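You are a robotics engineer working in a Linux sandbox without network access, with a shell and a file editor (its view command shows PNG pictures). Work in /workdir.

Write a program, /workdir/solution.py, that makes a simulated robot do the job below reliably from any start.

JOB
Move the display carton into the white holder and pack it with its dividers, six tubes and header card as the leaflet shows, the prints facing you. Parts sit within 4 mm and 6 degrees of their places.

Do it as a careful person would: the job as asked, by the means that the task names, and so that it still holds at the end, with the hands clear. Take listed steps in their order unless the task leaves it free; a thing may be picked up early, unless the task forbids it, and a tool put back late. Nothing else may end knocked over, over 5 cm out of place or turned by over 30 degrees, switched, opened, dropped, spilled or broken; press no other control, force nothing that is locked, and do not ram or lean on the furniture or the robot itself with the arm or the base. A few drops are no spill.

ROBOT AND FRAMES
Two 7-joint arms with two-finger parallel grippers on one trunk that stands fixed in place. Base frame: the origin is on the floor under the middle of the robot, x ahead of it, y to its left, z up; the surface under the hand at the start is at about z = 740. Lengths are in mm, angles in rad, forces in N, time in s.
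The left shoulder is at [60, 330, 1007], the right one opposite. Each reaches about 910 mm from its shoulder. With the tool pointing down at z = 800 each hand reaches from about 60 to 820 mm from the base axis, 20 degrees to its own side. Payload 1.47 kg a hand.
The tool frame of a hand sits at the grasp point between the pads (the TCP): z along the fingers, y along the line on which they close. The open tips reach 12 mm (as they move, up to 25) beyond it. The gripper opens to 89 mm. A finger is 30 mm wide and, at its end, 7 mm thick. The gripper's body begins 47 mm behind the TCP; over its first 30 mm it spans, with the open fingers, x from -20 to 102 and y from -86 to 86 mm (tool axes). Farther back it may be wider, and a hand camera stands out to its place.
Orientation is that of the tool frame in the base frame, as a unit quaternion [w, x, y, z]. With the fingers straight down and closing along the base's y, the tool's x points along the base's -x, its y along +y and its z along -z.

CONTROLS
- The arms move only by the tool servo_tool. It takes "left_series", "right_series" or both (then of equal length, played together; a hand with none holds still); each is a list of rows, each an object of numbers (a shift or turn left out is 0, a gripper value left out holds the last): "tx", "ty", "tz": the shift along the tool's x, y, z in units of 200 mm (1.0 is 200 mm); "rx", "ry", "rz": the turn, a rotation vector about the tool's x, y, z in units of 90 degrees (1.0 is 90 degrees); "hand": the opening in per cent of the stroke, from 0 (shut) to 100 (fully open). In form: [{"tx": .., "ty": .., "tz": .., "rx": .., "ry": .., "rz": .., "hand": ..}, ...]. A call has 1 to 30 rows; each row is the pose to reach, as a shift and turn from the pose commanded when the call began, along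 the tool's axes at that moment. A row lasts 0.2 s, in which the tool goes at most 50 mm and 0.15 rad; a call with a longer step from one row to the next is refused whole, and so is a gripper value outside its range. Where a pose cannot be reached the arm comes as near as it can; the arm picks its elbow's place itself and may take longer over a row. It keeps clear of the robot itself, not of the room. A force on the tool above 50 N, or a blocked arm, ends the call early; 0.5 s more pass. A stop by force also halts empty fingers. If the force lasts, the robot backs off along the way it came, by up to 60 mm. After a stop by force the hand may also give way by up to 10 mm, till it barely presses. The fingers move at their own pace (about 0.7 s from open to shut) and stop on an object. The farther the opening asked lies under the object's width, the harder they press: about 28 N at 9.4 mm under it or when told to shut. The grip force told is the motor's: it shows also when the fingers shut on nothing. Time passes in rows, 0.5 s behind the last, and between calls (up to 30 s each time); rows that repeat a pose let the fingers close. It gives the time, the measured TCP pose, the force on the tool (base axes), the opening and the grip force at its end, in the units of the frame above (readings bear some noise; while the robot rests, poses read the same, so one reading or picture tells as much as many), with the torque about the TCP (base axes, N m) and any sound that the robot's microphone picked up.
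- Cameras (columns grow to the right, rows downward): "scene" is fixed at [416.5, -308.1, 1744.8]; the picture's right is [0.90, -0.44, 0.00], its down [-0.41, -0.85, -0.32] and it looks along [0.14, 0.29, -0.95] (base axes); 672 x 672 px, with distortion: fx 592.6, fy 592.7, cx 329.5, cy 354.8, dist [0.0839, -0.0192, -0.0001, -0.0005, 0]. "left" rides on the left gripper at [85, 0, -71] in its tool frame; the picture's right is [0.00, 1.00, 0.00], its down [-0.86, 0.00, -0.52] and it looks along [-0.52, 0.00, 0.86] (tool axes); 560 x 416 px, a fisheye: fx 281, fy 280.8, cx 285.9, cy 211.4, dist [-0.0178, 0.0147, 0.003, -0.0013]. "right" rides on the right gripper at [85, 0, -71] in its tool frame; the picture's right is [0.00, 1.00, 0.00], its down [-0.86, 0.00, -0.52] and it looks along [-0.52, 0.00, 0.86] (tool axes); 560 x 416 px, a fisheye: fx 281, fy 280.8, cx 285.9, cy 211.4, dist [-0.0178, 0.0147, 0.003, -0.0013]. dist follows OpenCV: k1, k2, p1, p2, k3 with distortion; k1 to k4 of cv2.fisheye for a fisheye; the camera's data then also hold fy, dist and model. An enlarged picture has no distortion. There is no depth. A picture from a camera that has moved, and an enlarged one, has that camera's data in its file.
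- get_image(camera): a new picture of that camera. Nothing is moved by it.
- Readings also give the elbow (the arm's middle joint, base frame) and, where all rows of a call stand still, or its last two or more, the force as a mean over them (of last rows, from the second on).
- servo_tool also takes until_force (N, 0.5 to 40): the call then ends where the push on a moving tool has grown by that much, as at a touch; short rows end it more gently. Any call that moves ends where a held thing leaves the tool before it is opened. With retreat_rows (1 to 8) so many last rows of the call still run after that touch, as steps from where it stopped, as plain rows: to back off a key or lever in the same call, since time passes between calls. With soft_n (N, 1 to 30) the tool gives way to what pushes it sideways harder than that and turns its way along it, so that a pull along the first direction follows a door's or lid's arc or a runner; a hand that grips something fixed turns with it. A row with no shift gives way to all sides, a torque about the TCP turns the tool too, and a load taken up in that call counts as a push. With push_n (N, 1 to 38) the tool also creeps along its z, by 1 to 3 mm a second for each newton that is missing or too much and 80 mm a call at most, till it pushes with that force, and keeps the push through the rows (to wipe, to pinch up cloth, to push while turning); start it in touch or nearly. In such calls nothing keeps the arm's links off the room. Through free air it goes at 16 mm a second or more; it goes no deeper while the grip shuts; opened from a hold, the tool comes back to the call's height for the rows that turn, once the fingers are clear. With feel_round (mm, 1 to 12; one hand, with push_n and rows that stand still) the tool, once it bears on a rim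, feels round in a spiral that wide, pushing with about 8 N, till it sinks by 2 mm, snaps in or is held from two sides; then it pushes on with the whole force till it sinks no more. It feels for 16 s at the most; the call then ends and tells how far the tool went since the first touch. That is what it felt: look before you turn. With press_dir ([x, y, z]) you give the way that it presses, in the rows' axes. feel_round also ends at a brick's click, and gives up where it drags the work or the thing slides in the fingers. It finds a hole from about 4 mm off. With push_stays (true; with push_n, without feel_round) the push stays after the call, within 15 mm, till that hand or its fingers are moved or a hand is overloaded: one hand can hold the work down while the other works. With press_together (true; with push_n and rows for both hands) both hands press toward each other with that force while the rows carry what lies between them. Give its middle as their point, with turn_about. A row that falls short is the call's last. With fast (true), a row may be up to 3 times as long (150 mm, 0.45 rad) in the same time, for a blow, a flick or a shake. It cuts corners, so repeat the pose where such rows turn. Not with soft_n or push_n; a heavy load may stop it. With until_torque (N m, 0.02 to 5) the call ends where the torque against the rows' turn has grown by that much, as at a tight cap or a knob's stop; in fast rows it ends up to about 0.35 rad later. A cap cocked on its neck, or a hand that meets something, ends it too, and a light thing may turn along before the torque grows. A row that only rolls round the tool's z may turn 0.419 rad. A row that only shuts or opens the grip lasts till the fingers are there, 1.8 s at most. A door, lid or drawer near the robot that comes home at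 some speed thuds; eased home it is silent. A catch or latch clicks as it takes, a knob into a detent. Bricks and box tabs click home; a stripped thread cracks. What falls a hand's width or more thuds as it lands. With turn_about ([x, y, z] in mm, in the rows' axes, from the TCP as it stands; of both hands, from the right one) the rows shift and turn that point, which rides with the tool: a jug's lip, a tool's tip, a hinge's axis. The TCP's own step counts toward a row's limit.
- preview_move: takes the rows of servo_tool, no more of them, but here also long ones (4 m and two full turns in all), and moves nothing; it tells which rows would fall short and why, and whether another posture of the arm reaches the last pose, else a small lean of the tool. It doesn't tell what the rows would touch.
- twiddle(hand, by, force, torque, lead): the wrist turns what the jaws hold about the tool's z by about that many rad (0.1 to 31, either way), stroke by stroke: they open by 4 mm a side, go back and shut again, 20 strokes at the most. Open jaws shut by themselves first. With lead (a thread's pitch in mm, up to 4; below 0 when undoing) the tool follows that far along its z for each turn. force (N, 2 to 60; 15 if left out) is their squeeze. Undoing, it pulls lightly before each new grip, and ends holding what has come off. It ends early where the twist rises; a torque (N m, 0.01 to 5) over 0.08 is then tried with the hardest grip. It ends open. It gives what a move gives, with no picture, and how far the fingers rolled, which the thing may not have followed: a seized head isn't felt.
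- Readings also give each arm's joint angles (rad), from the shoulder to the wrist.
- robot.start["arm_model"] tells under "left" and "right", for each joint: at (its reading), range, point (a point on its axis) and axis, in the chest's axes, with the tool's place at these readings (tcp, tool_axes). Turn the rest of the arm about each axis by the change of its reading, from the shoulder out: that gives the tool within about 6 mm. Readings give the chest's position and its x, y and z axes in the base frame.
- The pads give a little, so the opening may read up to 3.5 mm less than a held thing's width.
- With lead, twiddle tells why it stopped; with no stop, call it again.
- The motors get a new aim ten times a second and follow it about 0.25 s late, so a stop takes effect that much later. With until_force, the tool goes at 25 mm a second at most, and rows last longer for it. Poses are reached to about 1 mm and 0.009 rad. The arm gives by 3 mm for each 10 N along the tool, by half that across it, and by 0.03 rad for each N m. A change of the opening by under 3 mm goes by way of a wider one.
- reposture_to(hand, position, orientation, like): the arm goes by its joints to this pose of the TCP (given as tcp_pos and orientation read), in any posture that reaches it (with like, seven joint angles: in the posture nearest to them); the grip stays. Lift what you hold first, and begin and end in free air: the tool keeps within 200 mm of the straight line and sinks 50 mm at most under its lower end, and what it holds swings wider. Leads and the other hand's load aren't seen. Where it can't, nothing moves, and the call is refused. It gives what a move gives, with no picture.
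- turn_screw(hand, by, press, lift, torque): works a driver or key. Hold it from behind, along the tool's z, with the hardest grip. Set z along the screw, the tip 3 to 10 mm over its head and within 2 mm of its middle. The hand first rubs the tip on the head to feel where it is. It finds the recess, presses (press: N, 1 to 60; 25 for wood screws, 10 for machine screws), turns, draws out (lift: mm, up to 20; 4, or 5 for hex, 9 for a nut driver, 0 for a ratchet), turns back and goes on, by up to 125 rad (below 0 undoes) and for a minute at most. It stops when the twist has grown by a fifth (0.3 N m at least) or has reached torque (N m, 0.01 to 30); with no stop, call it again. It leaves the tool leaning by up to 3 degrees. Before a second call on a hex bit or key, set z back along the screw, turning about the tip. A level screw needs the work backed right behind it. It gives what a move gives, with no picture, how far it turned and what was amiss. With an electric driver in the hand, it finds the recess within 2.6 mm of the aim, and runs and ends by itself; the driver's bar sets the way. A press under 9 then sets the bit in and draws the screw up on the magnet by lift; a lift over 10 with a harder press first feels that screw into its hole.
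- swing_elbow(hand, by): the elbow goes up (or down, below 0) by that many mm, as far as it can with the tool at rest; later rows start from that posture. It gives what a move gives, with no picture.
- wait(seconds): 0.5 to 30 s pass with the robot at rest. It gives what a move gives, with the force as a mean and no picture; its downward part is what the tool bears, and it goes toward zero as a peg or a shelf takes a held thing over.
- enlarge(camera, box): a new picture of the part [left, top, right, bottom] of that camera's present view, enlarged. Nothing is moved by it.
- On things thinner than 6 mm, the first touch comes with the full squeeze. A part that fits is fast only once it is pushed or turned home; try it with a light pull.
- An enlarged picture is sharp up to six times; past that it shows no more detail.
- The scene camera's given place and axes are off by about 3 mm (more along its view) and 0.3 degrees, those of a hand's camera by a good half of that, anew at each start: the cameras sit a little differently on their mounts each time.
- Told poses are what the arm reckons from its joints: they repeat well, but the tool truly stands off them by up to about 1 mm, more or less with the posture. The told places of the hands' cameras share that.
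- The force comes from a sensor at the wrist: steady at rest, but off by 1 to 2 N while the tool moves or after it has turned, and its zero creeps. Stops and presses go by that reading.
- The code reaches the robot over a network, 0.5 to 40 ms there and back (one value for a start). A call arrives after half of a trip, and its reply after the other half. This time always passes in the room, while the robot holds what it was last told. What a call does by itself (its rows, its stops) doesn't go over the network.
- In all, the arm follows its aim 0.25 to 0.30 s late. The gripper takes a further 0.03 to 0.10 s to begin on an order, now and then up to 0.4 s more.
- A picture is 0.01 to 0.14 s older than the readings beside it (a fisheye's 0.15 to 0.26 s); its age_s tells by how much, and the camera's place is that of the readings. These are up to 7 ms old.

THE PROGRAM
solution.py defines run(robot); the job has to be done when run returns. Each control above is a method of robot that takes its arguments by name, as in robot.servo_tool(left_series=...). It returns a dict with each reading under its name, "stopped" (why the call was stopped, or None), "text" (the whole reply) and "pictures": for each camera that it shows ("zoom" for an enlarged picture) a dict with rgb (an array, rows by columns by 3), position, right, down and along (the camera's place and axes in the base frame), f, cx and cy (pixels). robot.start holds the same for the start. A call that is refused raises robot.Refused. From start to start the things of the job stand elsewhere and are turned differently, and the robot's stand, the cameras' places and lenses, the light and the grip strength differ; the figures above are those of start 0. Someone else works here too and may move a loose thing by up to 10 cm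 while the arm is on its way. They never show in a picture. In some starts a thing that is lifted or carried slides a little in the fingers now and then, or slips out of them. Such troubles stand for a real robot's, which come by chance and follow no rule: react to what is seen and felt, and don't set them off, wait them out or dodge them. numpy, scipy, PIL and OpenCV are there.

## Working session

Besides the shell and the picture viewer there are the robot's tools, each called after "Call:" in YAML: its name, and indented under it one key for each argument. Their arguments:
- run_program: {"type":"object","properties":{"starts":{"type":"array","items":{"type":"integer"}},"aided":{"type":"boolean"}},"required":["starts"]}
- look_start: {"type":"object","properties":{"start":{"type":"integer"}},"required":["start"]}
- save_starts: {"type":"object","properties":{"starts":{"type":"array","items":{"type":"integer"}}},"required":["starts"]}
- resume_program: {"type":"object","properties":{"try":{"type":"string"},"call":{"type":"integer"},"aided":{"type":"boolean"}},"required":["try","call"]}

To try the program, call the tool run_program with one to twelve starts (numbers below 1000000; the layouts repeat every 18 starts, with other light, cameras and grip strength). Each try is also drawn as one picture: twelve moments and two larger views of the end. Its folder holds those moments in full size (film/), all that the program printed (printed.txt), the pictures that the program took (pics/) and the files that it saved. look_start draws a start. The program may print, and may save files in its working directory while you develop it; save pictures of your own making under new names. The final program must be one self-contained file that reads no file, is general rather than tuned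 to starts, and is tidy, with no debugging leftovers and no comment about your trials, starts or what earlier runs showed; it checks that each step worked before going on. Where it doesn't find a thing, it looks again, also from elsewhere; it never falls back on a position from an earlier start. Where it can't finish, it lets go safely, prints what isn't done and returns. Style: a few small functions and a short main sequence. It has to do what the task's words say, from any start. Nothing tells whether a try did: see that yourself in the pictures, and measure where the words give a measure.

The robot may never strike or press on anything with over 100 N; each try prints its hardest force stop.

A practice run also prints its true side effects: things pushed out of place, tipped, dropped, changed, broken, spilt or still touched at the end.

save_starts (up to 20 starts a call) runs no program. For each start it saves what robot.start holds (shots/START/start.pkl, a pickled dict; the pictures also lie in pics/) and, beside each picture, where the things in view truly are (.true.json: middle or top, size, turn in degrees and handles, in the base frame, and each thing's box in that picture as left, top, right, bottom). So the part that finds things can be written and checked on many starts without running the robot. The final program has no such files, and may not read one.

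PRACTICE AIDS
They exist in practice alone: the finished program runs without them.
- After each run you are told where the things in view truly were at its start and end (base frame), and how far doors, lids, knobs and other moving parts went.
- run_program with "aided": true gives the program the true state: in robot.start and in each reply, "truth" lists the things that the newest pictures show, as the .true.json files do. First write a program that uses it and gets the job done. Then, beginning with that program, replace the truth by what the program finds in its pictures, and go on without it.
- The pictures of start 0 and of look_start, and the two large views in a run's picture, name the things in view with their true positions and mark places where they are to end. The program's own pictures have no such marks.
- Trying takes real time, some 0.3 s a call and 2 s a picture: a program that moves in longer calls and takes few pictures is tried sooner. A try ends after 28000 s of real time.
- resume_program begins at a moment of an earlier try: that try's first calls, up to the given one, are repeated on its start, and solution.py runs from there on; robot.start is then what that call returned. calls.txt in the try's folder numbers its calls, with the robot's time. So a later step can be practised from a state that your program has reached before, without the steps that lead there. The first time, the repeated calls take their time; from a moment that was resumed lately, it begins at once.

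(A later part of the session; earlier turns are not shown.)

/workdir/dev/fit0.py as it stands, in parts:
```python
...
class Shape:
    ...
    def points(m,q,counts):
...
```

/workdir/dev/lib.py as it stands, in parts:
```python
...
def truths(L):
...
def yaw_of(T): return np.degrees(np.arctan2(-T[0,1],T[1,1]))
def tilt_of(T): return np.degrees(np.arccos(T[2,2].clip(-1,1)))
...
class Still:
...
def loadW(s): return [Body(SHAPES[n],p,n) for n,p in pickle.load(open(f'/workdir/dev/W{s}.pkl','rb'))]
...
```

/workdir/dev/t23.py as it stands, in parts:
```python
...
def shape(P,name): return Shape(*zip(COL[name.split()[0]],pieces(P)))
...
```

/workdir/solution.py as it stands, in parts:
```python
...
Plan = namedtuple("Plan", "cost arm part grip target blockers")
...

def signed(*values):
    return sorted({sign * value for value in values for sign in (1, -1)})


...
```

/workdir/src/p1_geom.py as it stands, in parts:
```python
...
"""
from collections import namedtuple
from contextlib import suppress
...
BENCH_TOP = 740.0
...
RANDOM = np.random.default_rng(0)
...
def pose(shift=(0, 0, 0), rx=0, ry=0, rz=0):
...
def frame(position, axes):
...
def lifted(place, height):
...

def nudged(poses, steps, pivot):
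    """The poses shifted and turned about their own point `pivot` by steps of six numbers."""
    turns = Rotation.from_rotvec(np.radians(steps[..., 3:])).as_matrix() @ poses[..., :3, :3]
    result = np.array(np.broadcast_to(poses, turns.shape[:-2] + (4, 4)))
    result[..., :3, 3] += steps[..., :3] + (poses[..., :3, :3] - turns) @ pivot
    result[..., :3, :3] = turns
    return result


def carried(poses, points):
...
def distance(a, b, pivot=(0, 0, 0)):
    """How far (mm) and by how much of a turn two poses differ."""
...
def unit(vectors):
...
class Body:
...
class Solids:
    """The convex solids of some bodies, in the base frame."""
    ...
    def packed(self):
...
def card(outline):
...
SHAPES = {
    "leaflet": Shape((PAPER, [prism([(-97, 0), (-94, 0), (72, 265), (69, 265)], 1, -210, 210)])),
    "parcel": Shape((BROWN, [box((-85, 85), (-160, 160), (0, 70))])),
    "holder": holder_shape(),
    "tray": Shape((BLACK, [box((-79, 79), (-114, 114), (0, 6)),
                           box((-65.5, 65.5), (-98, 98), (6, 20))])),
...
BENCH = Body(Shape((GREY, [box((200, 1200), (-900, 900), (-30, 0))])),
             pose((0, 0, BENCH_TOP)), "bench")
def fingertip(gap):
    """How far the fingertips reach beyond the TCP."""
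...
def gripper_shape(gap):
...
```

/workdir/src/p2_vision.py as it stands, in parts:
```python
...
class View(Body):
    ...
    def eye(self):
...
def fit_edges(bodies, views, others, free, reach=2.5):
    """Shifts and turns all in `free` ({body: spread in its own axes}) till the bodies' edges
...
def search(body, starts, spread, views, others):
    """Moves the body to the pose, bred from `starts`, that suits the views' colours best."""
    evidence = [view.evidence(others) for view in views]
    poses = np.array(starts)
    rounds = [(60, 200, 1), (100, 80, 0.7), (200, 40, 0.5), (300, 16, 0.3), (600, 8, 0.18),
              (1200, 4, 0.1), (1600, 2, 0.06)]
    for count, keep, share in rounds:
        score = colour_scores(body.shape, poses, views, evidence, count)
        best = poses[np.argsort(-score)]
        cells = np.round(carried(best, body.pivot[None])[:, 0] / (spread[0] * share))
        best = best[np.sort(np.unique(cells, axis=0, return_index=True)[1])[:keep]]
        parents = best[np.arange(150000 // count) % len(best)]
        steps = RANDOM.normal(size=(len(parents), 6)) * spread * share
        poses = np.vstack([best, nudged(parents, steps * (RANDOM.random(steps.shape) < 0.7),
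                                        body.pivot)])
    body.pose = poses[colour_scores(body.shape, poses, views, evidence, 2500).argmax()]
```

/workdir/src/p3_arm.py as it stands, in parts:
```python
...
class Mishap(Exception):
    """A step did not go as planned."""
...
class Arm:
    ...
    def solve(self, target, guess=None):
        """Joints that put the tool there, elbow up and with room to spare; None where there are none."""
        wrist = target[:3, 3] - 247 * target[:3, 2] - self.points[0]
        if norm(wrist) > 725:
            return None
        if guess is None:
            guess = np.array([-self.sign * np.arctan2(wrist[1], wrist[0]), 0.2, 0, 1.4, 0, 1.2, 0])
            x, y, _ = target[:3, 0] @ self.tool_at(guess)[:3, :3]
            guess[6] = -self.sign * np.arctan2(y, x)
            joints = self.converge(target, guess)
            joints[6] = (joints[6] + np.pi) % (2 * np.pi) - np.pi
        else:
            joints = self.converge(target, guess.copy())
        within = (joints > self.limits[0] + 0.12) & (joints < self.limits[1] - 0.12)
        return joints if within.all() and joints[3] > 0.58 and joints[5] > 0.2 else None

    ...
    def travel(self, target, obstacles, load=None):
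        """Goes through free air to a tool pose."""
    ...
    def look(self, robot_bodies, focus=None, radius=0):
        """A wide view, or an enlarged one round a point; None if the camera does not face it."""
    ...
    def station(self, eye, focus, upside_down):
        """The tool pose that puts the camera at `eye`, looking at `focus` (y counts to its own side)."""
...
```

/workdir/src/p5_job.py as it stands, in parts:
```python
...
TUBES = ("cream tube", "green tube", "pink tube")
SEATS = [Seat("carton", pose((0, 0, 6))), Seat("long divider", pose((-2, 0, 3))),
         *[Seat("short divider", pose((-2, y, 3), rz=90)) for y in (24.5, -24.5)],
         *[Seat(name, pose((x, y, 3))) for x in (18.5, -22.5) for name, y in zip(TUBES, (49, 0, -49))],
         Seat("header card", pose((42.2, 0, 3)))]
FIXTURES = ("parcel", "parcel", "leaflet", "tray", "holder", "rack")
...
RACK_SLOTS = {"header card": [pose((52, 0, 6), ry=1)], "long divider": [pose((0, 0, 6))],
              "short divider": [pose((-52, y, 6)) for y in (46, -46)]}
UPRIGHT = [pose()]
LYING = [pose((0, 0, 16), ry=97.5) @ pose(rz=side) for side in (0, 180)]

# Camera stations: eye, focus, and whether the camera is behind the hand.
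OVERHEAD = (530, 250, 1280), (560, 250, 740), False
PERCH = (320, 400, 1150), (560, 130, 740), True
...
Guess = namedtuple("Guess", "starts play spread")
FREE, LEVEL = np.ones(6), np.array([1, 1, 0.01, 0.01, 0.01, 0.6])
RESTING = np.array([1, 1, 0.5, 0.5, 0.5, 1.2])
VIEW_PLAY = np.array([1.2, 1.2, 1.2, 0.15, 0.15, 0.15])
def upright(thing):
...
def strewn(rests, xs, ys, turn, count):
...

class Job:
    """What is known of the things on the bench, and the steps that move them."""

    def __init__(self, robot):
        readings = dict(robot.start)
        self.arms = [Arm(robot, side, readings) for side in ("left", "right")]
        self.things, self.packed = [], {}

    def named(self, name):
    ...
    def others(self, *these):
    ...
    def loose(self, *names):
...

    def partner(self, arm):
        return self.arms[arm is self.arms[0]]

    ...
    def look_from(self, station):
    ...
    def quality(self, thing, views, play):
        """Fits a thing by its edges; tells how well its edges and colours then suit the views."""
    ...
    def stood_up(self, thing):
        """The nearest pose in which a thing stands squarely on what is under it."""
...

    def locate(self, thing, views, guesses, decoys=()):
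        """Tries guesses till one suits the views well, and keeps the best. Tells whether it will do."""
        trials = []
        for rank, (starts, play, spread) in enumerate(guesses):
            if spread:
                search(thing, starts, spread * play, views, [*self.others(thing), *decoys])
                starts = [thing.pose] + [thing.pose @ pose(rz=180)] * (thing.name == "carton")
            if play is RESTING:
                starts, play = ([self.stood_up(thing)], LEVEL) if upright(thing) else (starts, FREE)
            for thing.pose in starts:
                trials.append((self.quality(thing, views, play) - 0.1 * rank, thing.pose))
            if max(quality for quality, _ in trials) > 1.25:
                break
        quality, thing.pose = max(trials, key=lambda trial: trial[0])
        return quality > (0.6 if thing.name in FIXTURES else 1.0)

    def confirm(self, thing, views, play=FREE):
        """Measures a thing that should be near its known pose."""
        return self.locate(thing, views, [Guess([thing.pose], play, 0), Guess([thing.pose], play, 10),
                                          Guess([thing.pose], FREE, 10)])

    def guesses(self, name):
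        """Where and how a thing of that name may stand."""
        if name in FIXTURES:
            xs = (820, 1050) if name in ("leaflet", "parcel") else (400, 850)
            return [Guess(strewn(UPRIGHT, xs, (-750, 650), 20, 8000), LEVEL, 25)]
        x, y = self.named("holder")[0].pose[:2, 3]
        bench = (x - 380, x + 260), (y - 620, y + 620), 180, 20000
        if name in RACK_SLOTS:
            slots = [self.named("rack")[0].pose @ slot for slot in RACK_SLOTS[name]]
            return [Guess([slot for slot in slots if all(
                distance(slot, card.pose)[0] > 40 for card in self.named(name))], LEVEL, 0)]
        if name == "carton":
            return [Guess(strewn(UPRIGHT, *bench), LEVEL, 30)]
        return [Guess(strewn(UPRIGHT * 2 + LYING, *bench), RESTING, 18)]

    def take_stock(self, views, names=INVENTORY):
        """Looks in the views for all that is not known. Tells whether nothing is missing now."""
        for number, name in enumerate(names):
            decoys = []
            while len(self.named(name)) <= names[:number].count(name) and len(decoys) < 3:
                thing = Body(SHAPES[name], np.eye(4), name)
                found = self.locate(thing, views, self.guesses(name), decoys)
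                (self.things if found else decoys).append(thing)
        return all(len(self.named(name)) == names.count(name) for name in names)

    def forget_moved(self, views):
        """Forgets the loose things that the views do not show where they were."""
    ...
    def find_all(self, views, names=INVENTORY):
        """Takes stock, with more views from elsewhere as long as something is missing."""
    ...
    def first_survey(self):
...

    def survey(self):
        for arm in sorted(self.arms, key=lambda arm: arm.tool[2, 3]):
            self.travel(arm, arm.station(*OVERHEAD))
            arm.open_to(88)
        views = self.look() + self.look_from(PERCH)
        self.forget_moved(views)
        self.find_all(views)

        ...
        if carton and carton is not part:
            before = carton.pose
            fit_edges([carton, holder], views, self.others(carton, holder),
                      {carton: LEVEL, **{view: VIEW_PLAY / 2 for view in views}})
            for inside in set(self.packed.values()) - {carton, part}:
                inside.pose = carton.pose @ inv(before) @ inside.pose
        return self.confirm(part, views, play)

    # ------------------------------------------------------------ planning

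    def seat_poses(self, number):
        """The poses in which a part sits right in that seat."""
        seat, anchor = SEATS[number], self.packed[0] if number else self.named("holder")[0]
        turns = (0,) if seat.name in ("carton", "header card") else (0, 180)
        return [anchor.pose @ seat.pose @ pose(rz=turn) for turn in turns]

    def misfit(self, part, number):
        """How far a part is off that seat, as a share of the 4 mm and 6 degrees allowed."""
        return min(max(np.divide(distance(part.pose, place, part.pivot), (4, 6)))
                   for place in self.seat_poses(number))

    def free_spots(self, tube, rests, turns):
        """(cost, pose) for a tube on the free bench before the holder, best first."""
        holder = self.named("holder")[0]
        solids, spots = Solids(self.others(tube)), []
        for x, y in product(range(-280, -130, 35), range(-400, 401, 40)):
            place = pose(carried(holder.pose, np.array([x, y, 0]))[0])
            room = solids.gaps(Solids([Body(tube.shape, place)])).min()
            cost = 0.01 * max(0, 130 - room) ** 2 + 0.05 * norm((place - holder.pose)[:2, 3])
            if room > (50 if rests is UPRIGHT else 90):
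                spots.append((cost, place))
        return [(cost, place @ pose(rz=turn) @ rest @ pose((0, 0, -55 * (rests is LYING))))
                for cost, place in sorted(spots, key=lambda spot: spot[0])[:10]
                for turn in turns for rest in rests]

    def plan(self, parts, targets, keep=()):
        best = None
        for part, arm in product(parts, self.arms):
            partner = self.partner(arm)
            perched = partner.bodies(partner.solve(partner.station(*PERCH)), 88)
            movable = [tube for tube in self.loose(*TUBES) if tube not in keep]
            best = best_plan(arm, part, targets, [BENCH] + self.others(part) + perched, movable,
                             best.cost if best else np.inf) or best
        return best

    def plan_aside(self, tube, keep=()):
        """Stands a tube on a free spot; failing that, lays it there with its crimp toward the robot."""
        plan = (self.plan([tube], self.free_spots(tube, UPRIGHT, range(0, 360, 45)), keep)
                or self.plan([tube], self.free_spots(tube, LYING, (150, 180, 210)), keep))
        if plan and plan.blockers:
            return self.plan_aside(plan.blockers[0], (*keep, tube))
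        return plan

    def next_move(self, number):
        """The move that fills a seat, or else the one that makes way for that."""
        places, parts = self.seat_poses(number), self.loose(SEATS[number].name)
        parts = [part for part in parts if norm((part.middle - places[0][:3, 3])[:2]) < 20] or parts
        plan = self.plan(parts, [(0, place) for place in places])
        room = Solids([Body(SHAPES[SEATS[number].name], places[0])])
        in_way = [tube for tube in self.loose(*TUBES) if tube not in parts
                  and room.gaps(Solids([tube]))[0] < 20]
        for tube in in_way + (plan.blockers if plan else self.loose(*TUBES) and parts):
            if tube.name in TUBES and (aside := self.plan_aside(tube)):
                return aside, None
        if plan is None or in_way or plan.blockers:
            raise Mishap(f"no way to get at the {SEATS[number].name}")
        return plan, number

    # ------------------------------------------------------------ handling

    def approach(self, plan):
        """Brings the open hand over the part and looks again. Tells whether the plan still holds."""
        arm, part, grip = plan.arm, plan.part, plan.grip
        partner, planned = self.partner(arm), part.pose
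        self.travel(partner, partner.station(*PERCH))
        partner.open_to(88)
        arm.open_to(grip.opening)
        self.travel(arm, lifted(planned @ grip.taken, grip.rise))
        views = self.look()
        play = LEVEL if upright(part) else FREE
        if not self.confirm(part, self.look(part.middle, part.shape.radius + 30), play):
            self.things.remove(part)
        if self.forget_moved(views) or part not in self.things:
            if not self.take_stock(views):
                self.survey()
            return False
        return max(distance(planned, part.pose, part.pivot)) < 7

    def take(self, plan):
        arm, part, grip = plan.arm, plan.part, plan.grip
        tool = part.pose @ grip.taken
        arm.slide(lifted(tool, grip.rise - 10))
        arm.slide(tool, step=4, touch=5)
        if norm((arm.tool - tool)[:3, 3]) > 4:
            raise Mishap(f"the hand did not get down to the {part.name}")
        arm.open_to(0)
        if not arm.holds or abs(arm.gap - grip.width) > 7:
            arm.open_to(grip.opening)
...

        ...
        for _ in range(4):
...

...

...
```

View /workdir/pics/s.png

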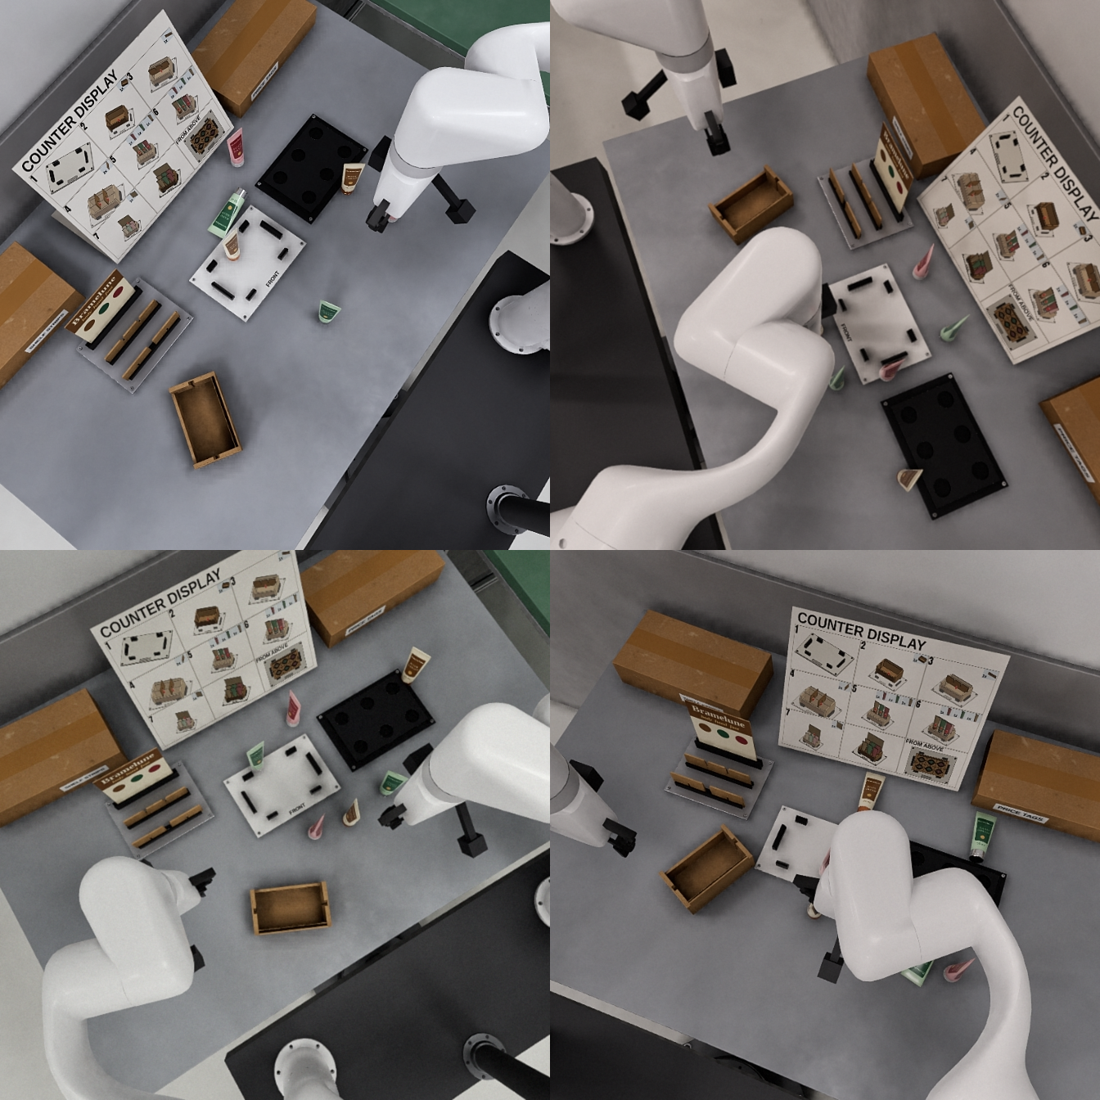

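```bash
cd /workdir; cp -r src old/src_c; cat > src/p4_plan.py <<'E'


# ---------------------------------------------------------------- grips and plans

# A grip: the tool's poses in the part's frame, the fingers' gaps, how far the hand stays off
# before and after, and how much deeper it may go if nothing stops it.
Grip = namedtuple("Grip", "cost taken held width opening rise extra")
# One arm's taking or leaving of a part at a place, with the tubes that are in the way of it.
Step = namedtuple("Step", "cost arm grip place blockers")
HOVER = 76
ON_FACES, ON_SIDES, ON_ENDS = pose(rx=180, rz=90), pose(rx=180), pose(rx=90, rz=90)
MEETINGS = [pose((400, y, BENCH_TOP + height), rz=turn)
            for height in (130, 220) for turn in (0, 25, -25) for y in (0, 130, -130)]


def signed(*values):
    return sorted({sign * value for value in values for sign in (1, -1)})


def seating_grips(points, width, depth, openings, leans, rolls=(0,), rise=HOVER):
    """Grips from above on a part's faces, with the fingertips `depth` beyond one of the points.
    A roll only serves the taking: once it is free, the part settles flat between the pads."""
    grips = []
    for point, opening, lean, roll, flip in product(points, openings, leans, rolls, (0, 180)):
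        above = pose(point) @ ON_FACES @ pose(rz=flip)
        back = backed(pose(ry=lean), fingertip(width) - depth)
        cost = 0.02 * lean ** 2 + 0.3 * roll ** 2 + 0.2 * (abs(point[1]) - abs(points[0][1]))
        grips.append(Grip(cost, above @ pose(rx=roll) @ back, above @ back, width, opening, rise, 0))
    return grips


def lifting_grips(points, way, width, depth, opening, leans, cost=0):
    """Grips that only serve to lift a part that lies; the fingers feel for what it lies on."""
    tools = [backed(pose(point) @ way @ pose(ry=lean) @ pose(rz=flip), fingertip(width) - depth)
             for point, lean, flip in product(points, leans, (0, 180))]
    return [Grip(cost + 60 * (1 - abs(tool[0, 2])), tool, tool, width, opening, HOVER, 10)
            for tool in tools]


SLANTS = signed(*range(30, 151, 15))
SEATING = {
    "carton": seating_grips([(42.4, y, 46) for y in (0, 30, -30)], 10, 8, [36], signed(0, 12, 24, 36)),
    "long": seating_grips([(0, 0, 41)], 3, 7, [11], signed(0, 10, 20, 30), signed(0, 3, 6, 9)),
    "short": seating_grips([(0, y, 42.5) for y in (21, -21)], 3, 5.5, [14], signed(0, 8, 16, 24)),
    "header": seating_grips([(0, y, 161) for y in (0, 40, -40)], 2, 8, [20], signed(0, 15, 30, 45),
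                            signed(0, 4, 8, 12, 16), rise=36),
    "tube": seating_grips([(0, 0, 104)], 10, 14, [36, 28], signed(0, 10, 20, 30, 40)),
}
LIFTING = {
    "carton": [],
    "long": lifting_grips([(0, y, 24) for y in (56, -56)], ON_ENDS, 48, -3, 60, range(0, 360, 15)),
    "short": lifting_grips([(0, 0, 24)], ON_SIDES, 77, -3, 88, range(0, 360, 15))
    + lifting_grips([(0, y, 24) for y in (26, -26)], ON_ENDS, 48, -3, 60, range(0, 360, 15)),
    "header": [],
    "tube": lifting_grips([(0, 0, 42), (0, 0, 66)], ON_SIDES, 38, 0, 60, SLANTS)
    + lifting_grips([(0, 0, 24)], ON_FACES, 29, 0, 48, SLANTS, cost=20),
}


def kind(part):
    return "tube" if part.name.endswith("tube") else part.name.split()[0]


def rate(arm, grip, part, tool, ends, solids, movable=()):
    """What it costs to go straight between the tool pose at a part and each of `ends`,
    and the movable things in the way of that."""
    joints = arm.solve(tool) if tool[2, 2] < -0.35 else None
    postures = [None if joints is None else arm.solve(end, joints) for end in ends]
    if any(posture is None for posture in postures):
        return np.inf, []
    bodies = arm.bodies(joints, grip.opening, tool)
    sweeps = [[Body(body.shape, pose(share * (end - tool)[:3, 3]) @ body.pose)
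               for body in bodies for share in (0, 0.5, 1)] for end in ends]
    gaps = solids.gaps(Solids(sum(sweeps, [Body(gripper_shape(grip.width), tool)])))
    own = Solids([part]).gaps(Solids(sweeps[0]))[0]
    if min(own, *(gap for body, gap in zip(solids.bodies, gaps) if body not in movable)) < 1.2:
        return np.inf, []
    blockers = [body for body, gap in zip(solids.bodies, gaps) if gap < 5 and body in movable]
    crowding = np.sum(np.maximum(0, 14 - np.maximum(0, np.r_[gaps, own])) ** 2)
    stretch = max(0, 1.1 - postures[-1][3]) ** 2
    return 0.3 * crowding + 120 * stretch + 2 * abs(joints[6]) + 200 * len(blockers), blockers


def meeting(giving, taking, part, obstacles):
    """A pose in the air at which one step's hand can pass the part to the other's, or None."""
    first, second = giving.grip.held, taking.grip.taken
    down, across = unit(first[:3, 2] + second[:3, 2]), unit(first[:3, 2] - second[:3, 2])
    across *= giving.arm.sign
    between = frame((first + second)[:3, 3] / 2, [np.cross(across, down), -across, -down])
    solids = Solids(obstacles)
    for spot in MEETINGS:
        placed = Body(part.shape, spot @ inv(between))
        hands = [(giving, placed.pose @ first), (taking, placed.pose @ second)]
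        postures = [step.arm.solve(tool) for step, tool in hands]
        if any(posture is None for posture in postures):
            continue
        bodies = [step.arm.bodies(posture, step.grip.opening, tool)
                  for (step, tool), posture in zip(hands, postures)]
        if Solids(bodies[0]).gaps(Solids(bodies[1])).min() < 6:
            return None
        if solids.gaps(Solids(sum(bodies, [placed]))).min() > 40 and all(
                rate(step.arm, step.grip, placed, tool, [backed(tool, HOVER)], Solids(other))[0] < np.inf
                for (step, tool), other in zip(hands, bodies[::-1])):
            return placed.pose
    return None
E
python - <<'E'
import re
p='/workdir/src/p1_geom.py'; s=open(p).read()
s=s.replace('''def nudged(poses''','''def backed(tool, length):
    return tool @ pose((0, 0, -length))


def nudged(poses''')
s=s.replace("from collections import namedtuple","from collections import Counter, namedtuple")
open(p,'w').write(s)
p='/workdir/src/p3_arm.py'; s=open(p).read()
s=s.replace("if norm(wrist) > 725:","if norm(wrist) > 725 or wrist[0] < 150:")
open(p,'w').write(s)
p='/workdir/src/p2_vision.py'; s=open(p).read()
s=s.replace('''        cells = np.round(carried(best, body.pivot[None])[:, 0] / (spread[0] * share))
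''','''        cells = np.round(np.c_[carried(best, body.pivot[None])[:, 0] / (spread[0] * share),
                               best[:, :3, 2]])
''')
open(p,'w').write(s)

p='/workdir/src/p5_job.py'; s=open(p).read()
head=s[:s.index("    # ------------------------------------------------------------ planning")]
tail='''    # ------------------------------------------------------------ planning

    def seat_poses(self, number):
        """The poses in which a part sits right in that seat."""
        seat, anchor = SEATS[number], self.packed[0] if number else self.holder
        turns = (0,) if seat.name in ("carton", "header card") else (0, 180)
        return [anchor.pose @ seat.pose @ pose(rz=turn) for turn in turns]

    def misfit(self, part, number):
        """How far a part is off that seat, as a share of the 4 mm and 6 degrees allowed."""
        return min(max(np.divide(distance(part.pose, place, part.pivot), (4, 6)))
                   for place in self.seat_poses(number))

    def free_spots(self, part):
        """(cost, pose) for a part that is to wait: in the rack, or on the bench before the holder."""
        if part.name in RACK_SLOTS:
            return [(0, slot @ pose(rz=turn)) for slot in self.free_slots(part) for turn in (0, 180)]
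        solids, spots = Solids(self.others(part)), []
        for x, y in product(range(-280, -130, 35), range(-400, 401, 40)):
            place = pose(carried(self.holder.pose, np.array([x, y, 0]))[0])
            room = solids.gaps(Solids([Body(part.shape, place)])).min()
            away = distance(place, self.holder.pose)[0]
            if room > 50:
                spots.append((0.01 * max(0, 130 - room) ** 2 + 0.05 * away, place))
        return [(cost, place @ pose(rz=turn)) for cost, place in sorted(spots, key=by_cost)[:3]
                for turn in range(0, 180, 45)]

    def steps(self, arm, part, grips, places=None, keep=()):
        """The ways, cheapest first, for an arm to take a part, or to leave it at one of (cost, pose)."""
        partner, steps = self.partner(arm), []
        perched = partner.bodies(partner.solve(partner.station(*PERCH)), 88)
        solids = Solids([BENCH] + self.others(part) + perched)
        movable = [tube for tube in self.loose(*TUBES) if tube not in keep]
        for (extra, place), grip in product([(0, part.pose)] if places is None else places, grips):
            placed = Body(part.shape, place)
            grip = grip._replace(rise=HOVER) if self.at_holder(placed) else grip
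            tool = place @ (grip.taken if places is None else grip.held)
            ends = [backed(tool, grip.rise)] * (places is None) + [lifted(tool, grip.rise)]
            cost, blockers = rate(arm, grip, placed, tool, ends, solids, movable)
            if cost < np.inf:
                cost += extra + grip.cost / 2 + 12 * self.tried[arm, grip_key(grip)]
                steps.append(Step(cost, arm, grip, place, blockers))
        return sorted(steps, key=by_cost)

    def plan(self, parts, places, keep=()):
        """The cheapest way to bring one of the parts to one of (cost, pose), by one hand or by two."""
        plans = []
        for part in parts:
            seating, lifting = SEATING[kind(part)], LIFTING[kind(part)]
            takes = {arm: self.steps(arm, part, seating + lifting, None, keep) for arm in self.arms}
            leaves = {arm: self.steps(arm, part, seating, places, keep) for arm in self.arms}
            for arm in self.arms:
                plans += [Plan(take.cost + leave.cost, part, take, leave)
                          for take, leave in product(takes[arm], leaves[arm])
                          if take.grip.taken is leave.grip.taken]
                plans += [Plan(take.cost + leave.cost + 250, part, take, leave)
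                          for take, leave in product(takes[arm][:12], leaves[self.partner(arm)][:12])]
        for plan in sorted(plans, key=by_cost):
            if plan.take.arm is plan.leave.arm or meeting(
                    plan.take, plan.leave, plan.part, [BENCH] + self.others(plan.part)) is not None:
                return plan
        return None

    def plan_aside(self, tube, keep=()):
        """A plan that stands a tube on a free spot, or else the tube that is in the way of that."""
        plan = self.plan([tube], self.free_spots(tube), keep)
        if plan and plan.blockers:
            return self.plan_aside(plan.blockers[0], (*keep, tube))
        return plan

    def next_move(self, number):
        """The plan that fills a seat, with the seat's number; or else one that makes way for it."""
        name, places = SEATS[number].name, self.seat_poses(number)
        room = Solids([Body(SHAPES[name], places[0])])
        near = [thing for thing in self.loose(name, *TUBES) if room.gaps(Solids([thing]))[0] < 20]
        parts = [thing for thing in near if thing.name == name][:1] or self.loose(name)
        plan = self.plan(parts, [(0, place) for place in places])
        in_way = [thing for thing in near if thing not in parts] + (plan.blockers if plan else [])
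        if plan and not in_way:
            return plan, number
        for tube in in_way:
            if aside := self.plan_aside(tube):
                return aside, None
        raise Mishap(f"no way to get at the {name}")

    # ------------------------------------------------------------ handling

    def perch(self, arm):
        self.travel(arm, arm.station(*PERCH))
        arm.open_to(88)

    def reach_for(self, step, part):
        """Brings the open hand before the part and measures it from there. Tells whether it is seen."""
        step.arm.open_to(step.grip.opening)
        self.travel(step.arm, backed(part.pose @ step.grip.taken, step.grip.rise))
        return self.measure(part, LEVEL if upright(part) and not self.in_hand else FREE)

    def approach(self, step, part):
        """Gets ready to take a part. Tells whether all still stands as it was planned for."""
        self.perch(self.partner(step.arm))
        if not self.reach_for(step, part):
            self.things.remove(part)
        views = self.look()
        if self.forget_moved(views) or part not in self.things:
            if not self.take_stock(views):
                self.survey()
            return False
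        return max(distance(step.place, part.pose, part.pivot)) < 7

    def grasp(self, step, part):
        arm, grip, tool = step.arm, step.grip, part.pose @ step.grip.taken
        arm.slide(backed(tool, grip.rise - 10))
        arm.slide(backed(tool, -grip.extra), step=4, touch=5)
        short = -(inv(tool) @ arm.tool)[2, 3]
        if short < 4:
            arm.open_to(0)
        if not arm.holds or abs(arm.gap - grip.width) > 7:
            arm.open_to(grip.opening)
            arm.slide(backed(tool, grip.rise))
            raise Mishap(f"the fingers missed the {part.name}")
        self.in_hand = inv(backed(grip.held, short))

    def carry(self, arm, part, place):
        self.travel(arm, place @ inv(self.in_hand), part)
        part.pose = arm.tool @ self.in_hand

    def meet(self, take, leave, part, places):
        """Holds the part out to the other hand. Gives the step by which that is to leave it."""
        giving = take._replace(grip=take.grip._replace(held=inv(self.in_hand)))
        for leave in [leave] + self.steps(leave.arm, part, SEATING[kind(part)], places)[:20]:
            place = meeting(giving, leave, part, [BENCH] + self.others(part))
            if place is not None and not leave.blockers:
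                self.carry(take.arm, part, place)
                return leave
        raise Mishap(f"no way to pass the {part.name} on")

    def hand_over(self, plan, places):
        """Passes the held part to the other hand. Gives the step by which that is to leave it."""
        giver, part = plan.take.arm, plan.part
        for _ in range(3):
            leave = self.meet(plan.take, plan.leave, part, places)
            planned, seen = part.pose, self.reach_for(leave, part)
            if not giver.holds:
                raise Mishap(f"the {part.name} slipped out")
            self.in_hand = inv(giver.tool) @ part.pose
            if seen and max(distance(planned, part.pose, part.pivot)) < 12:
                self.grasp(leave, part)
                giver.open_to(plan.take.grip.opening)
                giver.slide(backed(giver.commanded, HOVER))
                part.pose = leave.arm.tool @ self.in_hand
                self.perch(giver)
                return leave
            self.perch(leave.arm)
        raise Mishap(f"the {part.name} is not steady in the hand")

    def line_up(self, arm, part, aim):
        """Moves the held part to its aim in the air, measuring how it really lies in the hand."""
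        for _ in range(4):
            part.pose = arm.tool @ self.in_hand
            seen = self.measure(part, FREE)
            if not arm.holds:
                raise Mishap(f"the {part.name} slipped out")
            if seen:
                self.in_hand, off = inv(arm.tool) @ part.pose, max(distance(part.pose, aim()))
                if off > 12:
                    self.carry(arm, part, aim())
                    continue
                arm.slide(aim() @ inv(self.in_hand), step=8)
                if off < 5:
                    return
        raise Mishap(f"the {part.name} is not steady in the hand")

    def set_in(self, step, part, aim):
        """Carries the held part to its aim, and lets go of it once it is down."""
        arm, hover = step.arm, step.grip.rise
        self.carry(arm, part, lifted(aim(), hover))
        for aside in (0, 1.5, -1.5, 3, -3):
            self.line_up(arm, part, lambda: lifted(aim() @ pose((0, aside, 0)), hover))
            above = arm.commanded
            arm.slide(lifted(above, -hover - 1), step=2.5, touch=5 if part.name in TUBES else 8)
            down = arm.holds and (arm.tool @ self.in_hand - aim())[2, 3] < 5
            if down:
                arm.open_to(step.grip.opening)
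            arm.slide(above, step=8)
            part.pose = aim() if down else arm.tool @ self.in_hand
            if down:
                self.in_hand = None
                return
        raise Mishap(f"the {part.name} does not go in")

    def put_away(self, step, part, origin):
        """Leaves a part that is still held on a free spot, or else where it was."""
        part.pose = step.arm.tool @ self.in_hand
        grip = step.grip._replace(held=inv(self.in_hand))
        self.perch(self.partner(step.arm))
        for leave in self.steps(step.arm, part, [grip], self.free_spots(part) + [(100, origin)])[:1]:
            self.set_in(leave, part, lambda: leave.place)

    def transfer(self, plan, number):
        """Takes a part and leaves it as planned, in the seat of that number if there is one."""
        step, part, origin = plan.take, plan.part, plan.part.pose

        def places():
            return [(0, place) for place in ([plan.leave.place] if number is None
                                             else self.seat_poses(number))]

        def aim():
            return min((place for _, place in places()), key=lambda place: norm(place - step.place))

        self.grasp(step, part)
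        try:
            step.arm.slide(lifted(step.arm.commanded, step.grip.rise), step=8)
            part.pose = step.arm.tool @ self.in_hand
            step = plan.leave if plan.leave.arm is step.arm else self.hand_over(plan, places())
            self.set_in(step, part, aim)
        except Mishap:
            if step.arm.holds:
                self.put_away(step, part, origin)
            raise

    def accept(self, part, number):
        """Counts a measured part as packed if it sits well in the seat of that number."""
        if number is not None and part in self.things and self.misfit(part, number) < 0.8:
            self.packed[number] = part
        return number in self.packed

    def move(self, plan, number):
        part = plan.part
        ready = self.approach(plan.take, part)
        if ready and not self.accept(part, number):
            self.tried.update((step.arm, grip_key(step.grip)) for step in (plan.take, plan.leave))
            self.transfer(plan, number)
            if not self.measure(part, LEVEL if upright(part) else FREE):
                raise Mishap(f"the {part.name} is not where it was put")
            self.accept(part, number)

    def let_go(self):
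        """Sets down whatever is held and lifts the hands off the work."""
        self.in_hand = None
        for arm in self.arms:
            with suppress(Mishap):
                if arm.holds:
                    if not self.partner(arm).holds:
                        arm.slide(lifted(arm.tool, BENCH_TOP - arm.tool[2, 3]), step=5, touch=4)
                    arm.open_to(arm.gap + 16)
                if arm.tool[2, 3] < 950:
                    arm.slide(backed(arm.tool, HOVER), step=8)

    def fill(self, number):
        """Fills one seat, starting afresh after each mishap. Tells whether it is filled."""
        self.tried.clear()
        shaken = False
        for _ in range(14):
            if number in self.packed:
                break
            try:
                if shaken or not self.loose(SEATS[number].name):
                    self.survey(SEATS[number].name)
                self.move(*self.next_move(number))
                shaken = False
            except Mishap as mishap:
                print(f"{SEATS[number].name}: {mishap}")
                self.let_go()
                shaken = True
        return number in self.packed

    def inspect(self):
        """Looks the display over; what is off its seat counts as loose again. Tells whether all sits."""
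        self.look_from(PERCH)
        views = self.views_at_holder(self.packed[0].middle + (0, 0, 30))
        for number, part in list(self.packed.items()):
            if kind(part) in ("tube", "header") and not (
                    self.confirm(part, views, LEVEL) and self.misfit(part, number) < 1):
                del self.packed[number]
        return len(self.packed) == len(SEATS)

    def withdraw(self):
        self.let_go()
        with suppress(Mishap):
            for arm in sorted(self.arms, key=lambda arm: arm.tool[2, 3]):
                self.perch(arm)


def run(robot):
    job = Job(robot)
    try:
        job.first_survey()
        for _ in range(3):
            if not all(job.fill(number) for number in range(len(SEATS))) or job.inspect():
                break
    except Mishap as mishap:
        print(mishap)
    job.withdraw()
    undone = [seat.name for number, seat in enumerate(SEATS) if number not in job.packed]
    print("Not done: " + ", ".join(undone) if undone else "The display is packed.")
'''
s=head+tail
s=s.replace("and not self.in_hand else","and self.in_hand is None else")
s=s.replace('''LYING = [pose((0, 0, 16), ry=97.5) @ pose(rz=side) for side in (0, 180)]
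''','''LYING = [pose((0, 0, 16), ry=97.5) @ pose(rz=side) for side in (0, 180)]
FLAT = [pose((0, 0, 1.5), ry=side) for side in (90, -90)]
''')
s=s.replace('''class Job:''','''def tumbled(thing, count):
    """Poses of any turn near a thing's present one."""
    steps = np.c_[RANDOM.normal(size=(count, 3)) * 30 + (0, 0, 20),
                  np.degrees(Rotation.from_quat(RANDOM.normal(size=(count, 4))).as_rotvec())]
    return nudged(thing.pose, steps, thing.pivot)


def twins(thing):
    """The poses in which a thing looks much as it does in its present one."""
    turns = {"carton": [(0, 0, 180)], "header": [(0, 0, 180), (0, 180, 0), (180, 0, 0)]}
    if thing.name in FIXTURES + TUBES or (upright(thing) and thing.name != "carton"):
        return []
    return [thing.pose @ nudged(np.eye(4), np.r_[0, 0, 0, turn], thing.pivot)
            for turn in turns.get(kind(thing), [(0, 180, 0)])]


class Job:''')
s=s.replace('''        self.things, self.packed = [], {}
''','''        self.things, self.packed, self.tried, self.in_hand = [], {}, Counter(), None

    @property
    def holder(self):
        return self.named("holder")[0]
''')
s=s.replace('''    def partner(self, arm):''','''    def at_holder(self, part):
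        return norm((part.middle - self.holder.middle)[:2]) < 120

    def free_slots(self, card):
        slots = [self.named("rack")[0].pose @ slot for slot in RACK_SLOTS[card.name]]
        return [slot for slot in slots if all(distance(slot, other.pose)[0] > 40
                                              for other in self.named(card.name) if other is not card)]

    def partner(self, arm):''')
a=s.index("    def locate(self"); b=s.index("    def confirm(self")
s=s[:a]+'''    def locate(self, thing, views, guesses, decoys=()):
        """Tries guesses till one suits the views well, and keeps the best. Tells whether it will do."""
        trials = []
        for rank, (starts, play, spread) in enumerate(guesses):
            if spread:
                search(thing, starts, spread * play, views, [*self.others(thing), *decoys])
                starts = [thing.pose]
            if play is RESTING:
                starts, play = ([self.stood_up(thing)], LEVEL) if upright(thing) else (starts, FREE)
            for thing.pose in starts:
                trials.append((self.quality(thing, views, play) - 0.1 * rank, thing.pose))
                for thing.pose in twins(thing):
                    trials.append((self.quality(thing, views, play) - 0.1 * rank, thing.pose))
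            quality, thing.pose = max(trials, key=by_cost)
            if quality > 1.25:
                break
        return quality > (0.6 if thing.name in FIXTURES else 1.0)

'''+s[b:]
a=s.index("    def guesses(self"); b=s.index("    def take_stock(self")
s=s[:a]+'''    def guesses(self, thing):
        """Where and how a thing may stand or lie, the likeliest first."""
        if thing.name in FIXTURES:
            xs = (820, 1050) if thing.name in ("leaflet", "parcel") else (400, 850)
            yield Guess(strewn(UPRIGHT, xs, (-750, 650), 20, 8000), LEVEL, 25)
            return
        x, y = self.holder.pose[:2, 3]
        bench = (x - 380, x + 260), (y - 620, y + 620), 180, 20000
        if thing.name in RACK_SLOTS:
            yield Guess(self.free_slots(thing), LEVEL, 0)
            yield Guess(strewn(FLAT, *bench), RESTING, 18)
        elif thing.name == "carton":
            yield Guess(strewn(UPRIGHT, *bench), LEVEL, 30)
        else:
            yield Guess(strewn(UPRIGHT * 2 + LYING, *bench), RESTING, 18)
        yield Guess([thing.pose, *tumbled(thing, 20000)], FREE, 18)

'''+s[b:]
s=s.replace("self.guesses(name), decoys","self.guesses(thing), decoys")
a=s.index("    def survey(self"); b=s.index("    # ------------------------------------------------------------ planning")
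s=s[:a]+'''    def survey(self, doubted=None):
        """Finds all anew that has moved, and the loose things of the doubted name."""
        for arm in sorted(self.arms, key=lambda arm: arm.tool[2, 3]):
            self.travel(arm, arm.station(*OVERHEAD))
            arm.open_to(88)
        views = self.look() + self.look_from(PERCH)
        self.forget_moved(views)
        for thing in self.loose(doubted):
            if not self.locate(thing, views, [Guess([thing.pose], FREE, 0)], least=1.25):
                self.things.remove(thing)
        self.find_all(views)

    def views_at_holder(self, focus):
        """Enlarged views, each set right by the holder and the carton in it."""
        holder, carton = self.holder, self.packed.get(0)
        views = self.look(focus, 140)
        for view in views:
            fit_edges([holder], [view], self.others(holder), {view: VIEW_PLAY}, 6)
        if carton:
            before = carton.pose
            fit_edges([carton, holder], views, self.others(carton, holder),
                      {carton: LEVEL, **{view: VIEW_PLAY / 2 for view in views}})
            for inside in set(self.packed.values()) - {carton}:
                inside.pose = carton.pose @ inv(before) @ inside.pose
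        return views

    def measure(self, part, play):
        """Measures a part in new, enlarged views. Tells whether it is seen."""
        if self.at_holder(part):
            views = self.views_at_holder((part.middle + self.holder.middle) / 2)
        else:
            views = self.look(part.middle, part.shape.radius + 30)
        return self.confirm(part, views, play)

'''+s[b:]
s=s.replace("def locate(self, thing, views, guesses, decoys=()):","def locate(self, thing, views, guesses, decoys=(), least=1.0):").replace("if thing.name in FIXTURES else 1.0)","if thing.name in FIXTURES else least)")
open(p,'w').write(s)
p='/workdir/src/p4_plan.py'; s=open(p).read()
s=s.replace('''def signed(*values):''','''class Plan(namedtuple("Plan", "cost part take leave")):
    """Where the two steps are those of different arms, the part is passed from hand to hand."""

    @property
    def blockers(self):
        return self.take.blockers + self.leave.blockers


def by_cost(entry):
    return entry[0]


def grip_key(grip):
    return id(grip.taken)


def signed(*values):''')
open(p,'w').write(s)
E
cat > dev/t17.py <<'E'
exec(open('lib.py').read())
# offline planning dry run on surveyed worlds
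def fake(job):
    for arm in job.arms:
        def call(control,arm=arm,**k):
            if control=='reposture_to':
                arm.readings.update({arm.side+'_tcp_pos':k['position'],arm.side+'_orientation':k['orientation'],arm.side+'_joint angles':k['like']})
            return {'stopped':None}
        def slide(T,step=0,touch=None,arm=arm):
            q=arm.solve(T,arm.joints)
            if q is None: raise Mishap('slide out of reach')
            x,y,z,w=Rotation.from_matrix(T[:3,:3]).as_quat()
            arm.call('reposture_to',position=T[:3,3],orientation=[w,x,y,z],like=q); arm.commanded=T
        def open_to(g,arm=arm): arm.readings.update({arm.side+'_finger_gap':g or job.width,arm.side+'_grip_force':0 if g else 20})
        arm.call,arm.slide,arm.open_to=call,slide,open_to
    job.measure=lambda *a:True; job.look=lambda *a:[]; job.forget_moved=lambda v:[]
    g0=job.grasp
    def grasp(step,part): job.width=step.grip.width; g0(step._replace(grip=step.grip._replace(extra=0)),part)
    job.grasp=grasp
def describe(plan,k):
    t,l=plan.take,plan.leave
    return f"{t.arm.side[0].upper()}{'' if t.arm is l.arm else '+'}:{plan.part.name[:3]}{'' if k is not None else '>up'}({plan.cost:.0f},{tilt_of(-(t.place@t.grip.taken)):.0f}/{tilt_of(-(l.place@l.grip.held)):.0f})"
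if __name__=='__main__' and len(sys.argv)>1 and 't17' in sys.argv[0]:
  for s in eval(sys.argv[1]):
    job=Job(Still(s)); job.things=loadW(s); t0=time.time(); o=[]; fake(job)
    try:
        for st in (OVERHEAD,PERCH): job.look_from(st)
        for n in range(len(SEATS)):
            job.tried.clear()
            for _ in range(6):
                plan,k=job.next_move(n); o.append(describe(plan,k)); job.move(plan,k)
                if n in job.packed: break
    except Mishap as e: o.append('MISHAP '+str(e))
    print(s,round(time.time()-t0),' '.join(o),flush=True)
E
cd dev; export OMP_NUM_THREADS=1 OPENBLAS_NUM_THREADS=1; (timeout 560 python t17.py "[36,37,43]" > o0.txt 2>&1 &) ; timeout 560 python t17.py "[46,50,51]" > o1.txt 2>&1; sleep 20; cat o0.txt o1.txt
```

```text
36 60 R:cre>up(17,0/0) R:car(10,12/12) L:lon(130,14/10) R:sho(109,8/8) L:sho(116,16/16) R:cre(3,0/0) R:gre(9,10/10) R:pin(7,0/0) R:cre(13,0/0) R:gre(22,10/10) L+:pin(278,28/0) L:hea(60,30/30)
37 45 R:cre>up(19,0/0) R:car(6,0/0) L:lon(123,9/0) L:sho(107,0/0) L:sho(110,8/8) R:cre(4,0/0) R:gre(6,0/0) R:pin(7,0/0) R:cre(14,0/0) MISHAP no way to get at the green tube
46 47 R:pin>up(16,0/0) R:gre>up(27,10/10) R:car(3,0/0) L:lon(119,9/0) L:sho(107,0/0) L:sho(108,0/0) R:cre(9,10/10) R:gre(5,0/0) R:pin(6,0/0) MISHAP no way to get at the cream tube
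50 47 R:pin>up(19,10/10) L:car(17,12/12) L:lon(122,9/1) L:sho(107,0/1) L:sho(108,0/1) R:cre(18,20/20) R:gre(13,10/10) R:pin(9,10/10) L:cre(82,40/40) R+:gre(301,12/1) R:pin(17,0/1) L:hea(148,33/30)
51 51 R+:gre>up(287,15/0) L:car(15,12/12) L:lon(126,9/0) L:sho(107,0/0) L:sho(108,0/0) R:cre(23,30/30) R:gre(11,10/10) R:pin(11,10/10) L+:cre(289,8/10) L:gre(15,0/0) R+:pin(291,8/10) L:hea(141,32/30)
```

```bash
cd /workdir/dev; tail -n 1 o0.txt; cat > t26.py <<'E'
exec(open('t17.py').read())
for s,nm in ((37,'green tube'),(46,'cream tube')):
    job=Job(Still(s)); job.things=loadW(s)
    part=[t for t in job.named(nm) if not upright(t)][0]
    print(s,part.pose[:3,3],part.middle,yaw_of(part.pose),tilt_of(part.pose),part.pose[:3,:3].T.round(2).tolist(),job.holder.pose[:3,3],job.named('tray')[0].pose[:3,3])
    print([ (t['centre'],t['yaw'],t['tilt']) for t in truths(L_(s)) if norm(t['centre']-part.middle)<30])
    for phase in (0,1):
        if phase: job.things.append(Body(SHAPES['carton'],job.holder.pose@SEATS[0].pose,'carton'))
        for arm in job.arms:
            st=job.steps(arm,part,LIFTING['tube']); print(arm.side,[(round(x.cost),len(x.blockers)) for x in st[:8]])
    sol=Solids([BENCH]+job.others(part))
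    for g in LIFTING['tube'][::2]:
        T=part.pose@g.taken
        if T[2,2]<-.8:
            gp=sol.gaps(Solids([Body(gripper_shape(g.opening),T),Body(gripper_shape(g.width),T)])); k=gp.argmin()
            print(g.width,round(tilt_of(-T)),sol.bodies[k].name,round(gp[k],1),round(Solids([part]).gaps(Solids([Body(gripper_shape(g.opening),T)]))[0],1),[a.solve(T) is not None for a in job.arms])
E
python t26.py
```

```text
43 62 R:pin>up(17,0/0) R:car(5,0/0) L:lon(120,9/0) L:sho(107,0/0) L:sho(108,0/0) R:cre(4,0/0) R+:gre(272,7/10) R:pin(6,0/0) R+:cre(274,8/0) R+:gre(273,7/0) R:pin(17,0/0) L:hea(48,16/15)
37 [ 712.95 -224.49  754.24] [ 708.13 -165.96  748.61] -86.4771729610433 95.48156632854716 [[0.2, 0.11, 0.97], [0.98, 0.06, -0.21], [-0.08, 0.99, -0.1]] [606.03 -99.7  739.66] [ 623.16 -370.09  740.11]
[([708.0, -165.0, 750.0], 4.0, 96)]
left []
right []
left []
right []
38 27 pink tube -8.2 10.9 [False, True]
38 15 bench 2.2 11.8 [False, True]
38 13 carton -2.4 10.4 [False, False]
38 24 carton -10.1 9.1 [False, False]
38 27 bench -3.7 8.1 [False, True]
38 15 bench -0.1 8.1 [False, True]
38 13 carton -9.6 8.1 [False, False]
38 24 carton -12.1 8.0 [False, False]
46 [ 768.51 -181.61  756.28] [ 775.76 -123.55  748.64] 82.70787409915428 97.44020189779141 [[-0.04, -0.13, -0.99], [-0.99, 0.13, 0.02], [0.12, 0.98, -0.13]] [607.62 -49.99 739.53] [ 625.14 -320.52  740.07]
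[([774.0, -122.0, 749.0], -8.0, 98)]
left []
right []
left []
right []
38 22 leaflet -6.9 9.1 [False, False]
38 8 leaflet -3.2 10.4 [False, False]
38 8 leaflet -3.8 11.8 [False, False]
38 23 leaflet -7.9 10.9 [False, True]
38 22 leaflet -8.1 8.0 [False, False]
38 8 leaflet -4.5 8.1 [False, False]
38 8 leaflet -5.0 8.1 [False, False]
38 23 leaflet -9.2 8.1 [False, True]
```

```bash
cd /workdir; python - <<'E'
p='/workdir/src/p4_plan.py'; s=open(p).read()
a=s.index("def lifting_grips"); b=s.index("SEATING = {")
s=s[:a]+'''def lifting_grips(points, ways, width, depth, opening, cost=0):
    """Grips that only serve to lift a part that lies; the fingers feel for what it lies on."""
    grips = []
    for point, way, lean, flip in product(points, ways, signed(0, 15, 30, 45), (0, 180)):
        corner = backed(pose(point) @ way, 15 * abs(np.sin(np.radians(lean))) - depth)
        tool = backed(corner @ pose(ry=lean) @ pose(rz=flip), fingertip(width))
        grips.append(Grip(cost + 0.03 * lean ** 2, tool, tool, width, opening, HOVER, 10))
    return grips


'''+s[b:]
a=s.index("LIFTING = {"); b=s.index("def kind(")
s=s[:a]+'''LIFTING = {
    "carton": [],
    "long": lifting_grips([(0, y, 24) for y in (56, -56)], ACROSS_HEIGHT, 48, -3, 60),
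    "short": lifting_grips([(0, 0, 24)], ACROSS_WIDTH, 77, -3, 88, cost=20)
    + lifting_grips([(0, y, 24) for y in (26, -26)], ACROSS_HEIGHT, 48, -3, 60),
    "header": [],
    "tube": lifting_grips([(0, 0, 10)], ALL_ROUND, 31, 1, 46)
    + lifting_grips([(0, 0, 40), (0, 0, 64)], ACROSS_WIDTH, 38, 0, 60, cost=30),
}


'''+s[b:]
s=s.replace('''ON_FACES, ON_SIDES, ON_ENDS = pose(rx=180, rz=90), pose(rx=180), pose(rx=90, rz=90)
''','''ACROSS_WIDTH = [pose(ry=side) for side in (90, -90)]
ACROSS_HEIGHT = [pose(rx=90, rz=side) for side in (90, -90)]
ALL_ROUND = [pose(ry=90, rz=turn) for turn in range(0, 360, 10)]
''').replace("pose(point) @ ON_FACES @ pose(rz=flip)","pose(point, rx=180, rz=90 + flip)")
open(p,'w').write(s)
E
cd dev; export OMP_NUM_THREADS=1 OPENBLAS_NUM_THREADS=1; (timeout 560 python t17.py "[36,37,40,42]" > o0.txt 2>&1 &) ; timeout 560 python t17.py "[46,47,50,51]" > o1.txt 2>&1; sleep 20; cat o0.txt o1.txt
```

```text
36 75 R:cre>up(17,0/0) R:car(10,12/12) L:lon(130,14/10) R:sho(109,8/8) L:sho(116,16/16) R:cre(3,0/0) R:gre(9,10/10) R:pin(7,0/0) R:cre(13,0/0) R:gre(22,10/10) L+:pin(289,28/0) L:hea(60,30/30)
37 72 R:cre>up(19,0/0) R:car(6,0/0) L:lon(123,9/0) L:sho(107,0/0) L:sho(110,8/8) R:cre(4,0/0) R:gre(6,0/0) R:pin(7,0/0) R:cre(14,0/0) R+:gre(308,6/0) R:pin(62,20/20) L:hea(53,30/30)
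40 64 R:car(6,0/0) L:lon(122,9/0) L:sho(107,0/0) L:sho(108,0/0) R:cre(5,0/0) R:gre(7,0/0) R:pin(18,20/20) R:cre(17,10/10) R:gre(37,10/10) R+:pin(303,15/0) L:hea(49,15/15)
42 45 R:gre>up(18,0/0) L:car(5,1/0) L:lon(124,9/0) L:sho(107,0/0) L:sho(108,0/0) R:cre(5,10/10) R:gre(6,0/0) MISHAP no clear way
46 82 R:pin>up(16,0/0) R:gre>up(27,10/10) R:car(3,0/0) L:lon(119,9/0) L:sho(107,0/0) L:sho(108,0/0) R:cre(9,10/10) R:gre(5,0/0) R:pin(6,0/0) R+:cre(283,11/0) R:gre(16,0/0) R:pin(16,0/0) L:hea(48,15/15)
47 63 L:car(13,11/12) L:lon(124,9/0) L:sho(107,0/0) L:sho(110,8/8) R:cre(4,0/0) R:gre(8,0/0) R:pin(6,0/0) R:cre(16,10/10) R:gre(20,0/0) R+:pin(291,12/10) L:hea(51,30/30)
50 66 R:pin>up(19,10/10) L:car(17,12/12) L:lon(122,9/1) L:sho(107,0/1) L:sho(108,0/1) R:cre(18,20/20) R:gre(13,10/10) R:pin(9,10/10) L:cre(82,40/40) R+:gre(298,7/1) R:pin(17,0/1) L:hea(148,33/30)
51 69 R+:gre>up(302,15/0) L:car(15,12/12) L:lon(126,9/0) L:sho(107,0/0) L:sho(108,0/0) R:cre(23,30/30) R:gre(11,10/10) R:pin(11,10/10) R+:cre(278,10/0) L:gre(15,0/0) R+:pin(289,8/10) L:hea(141,32/30)
```

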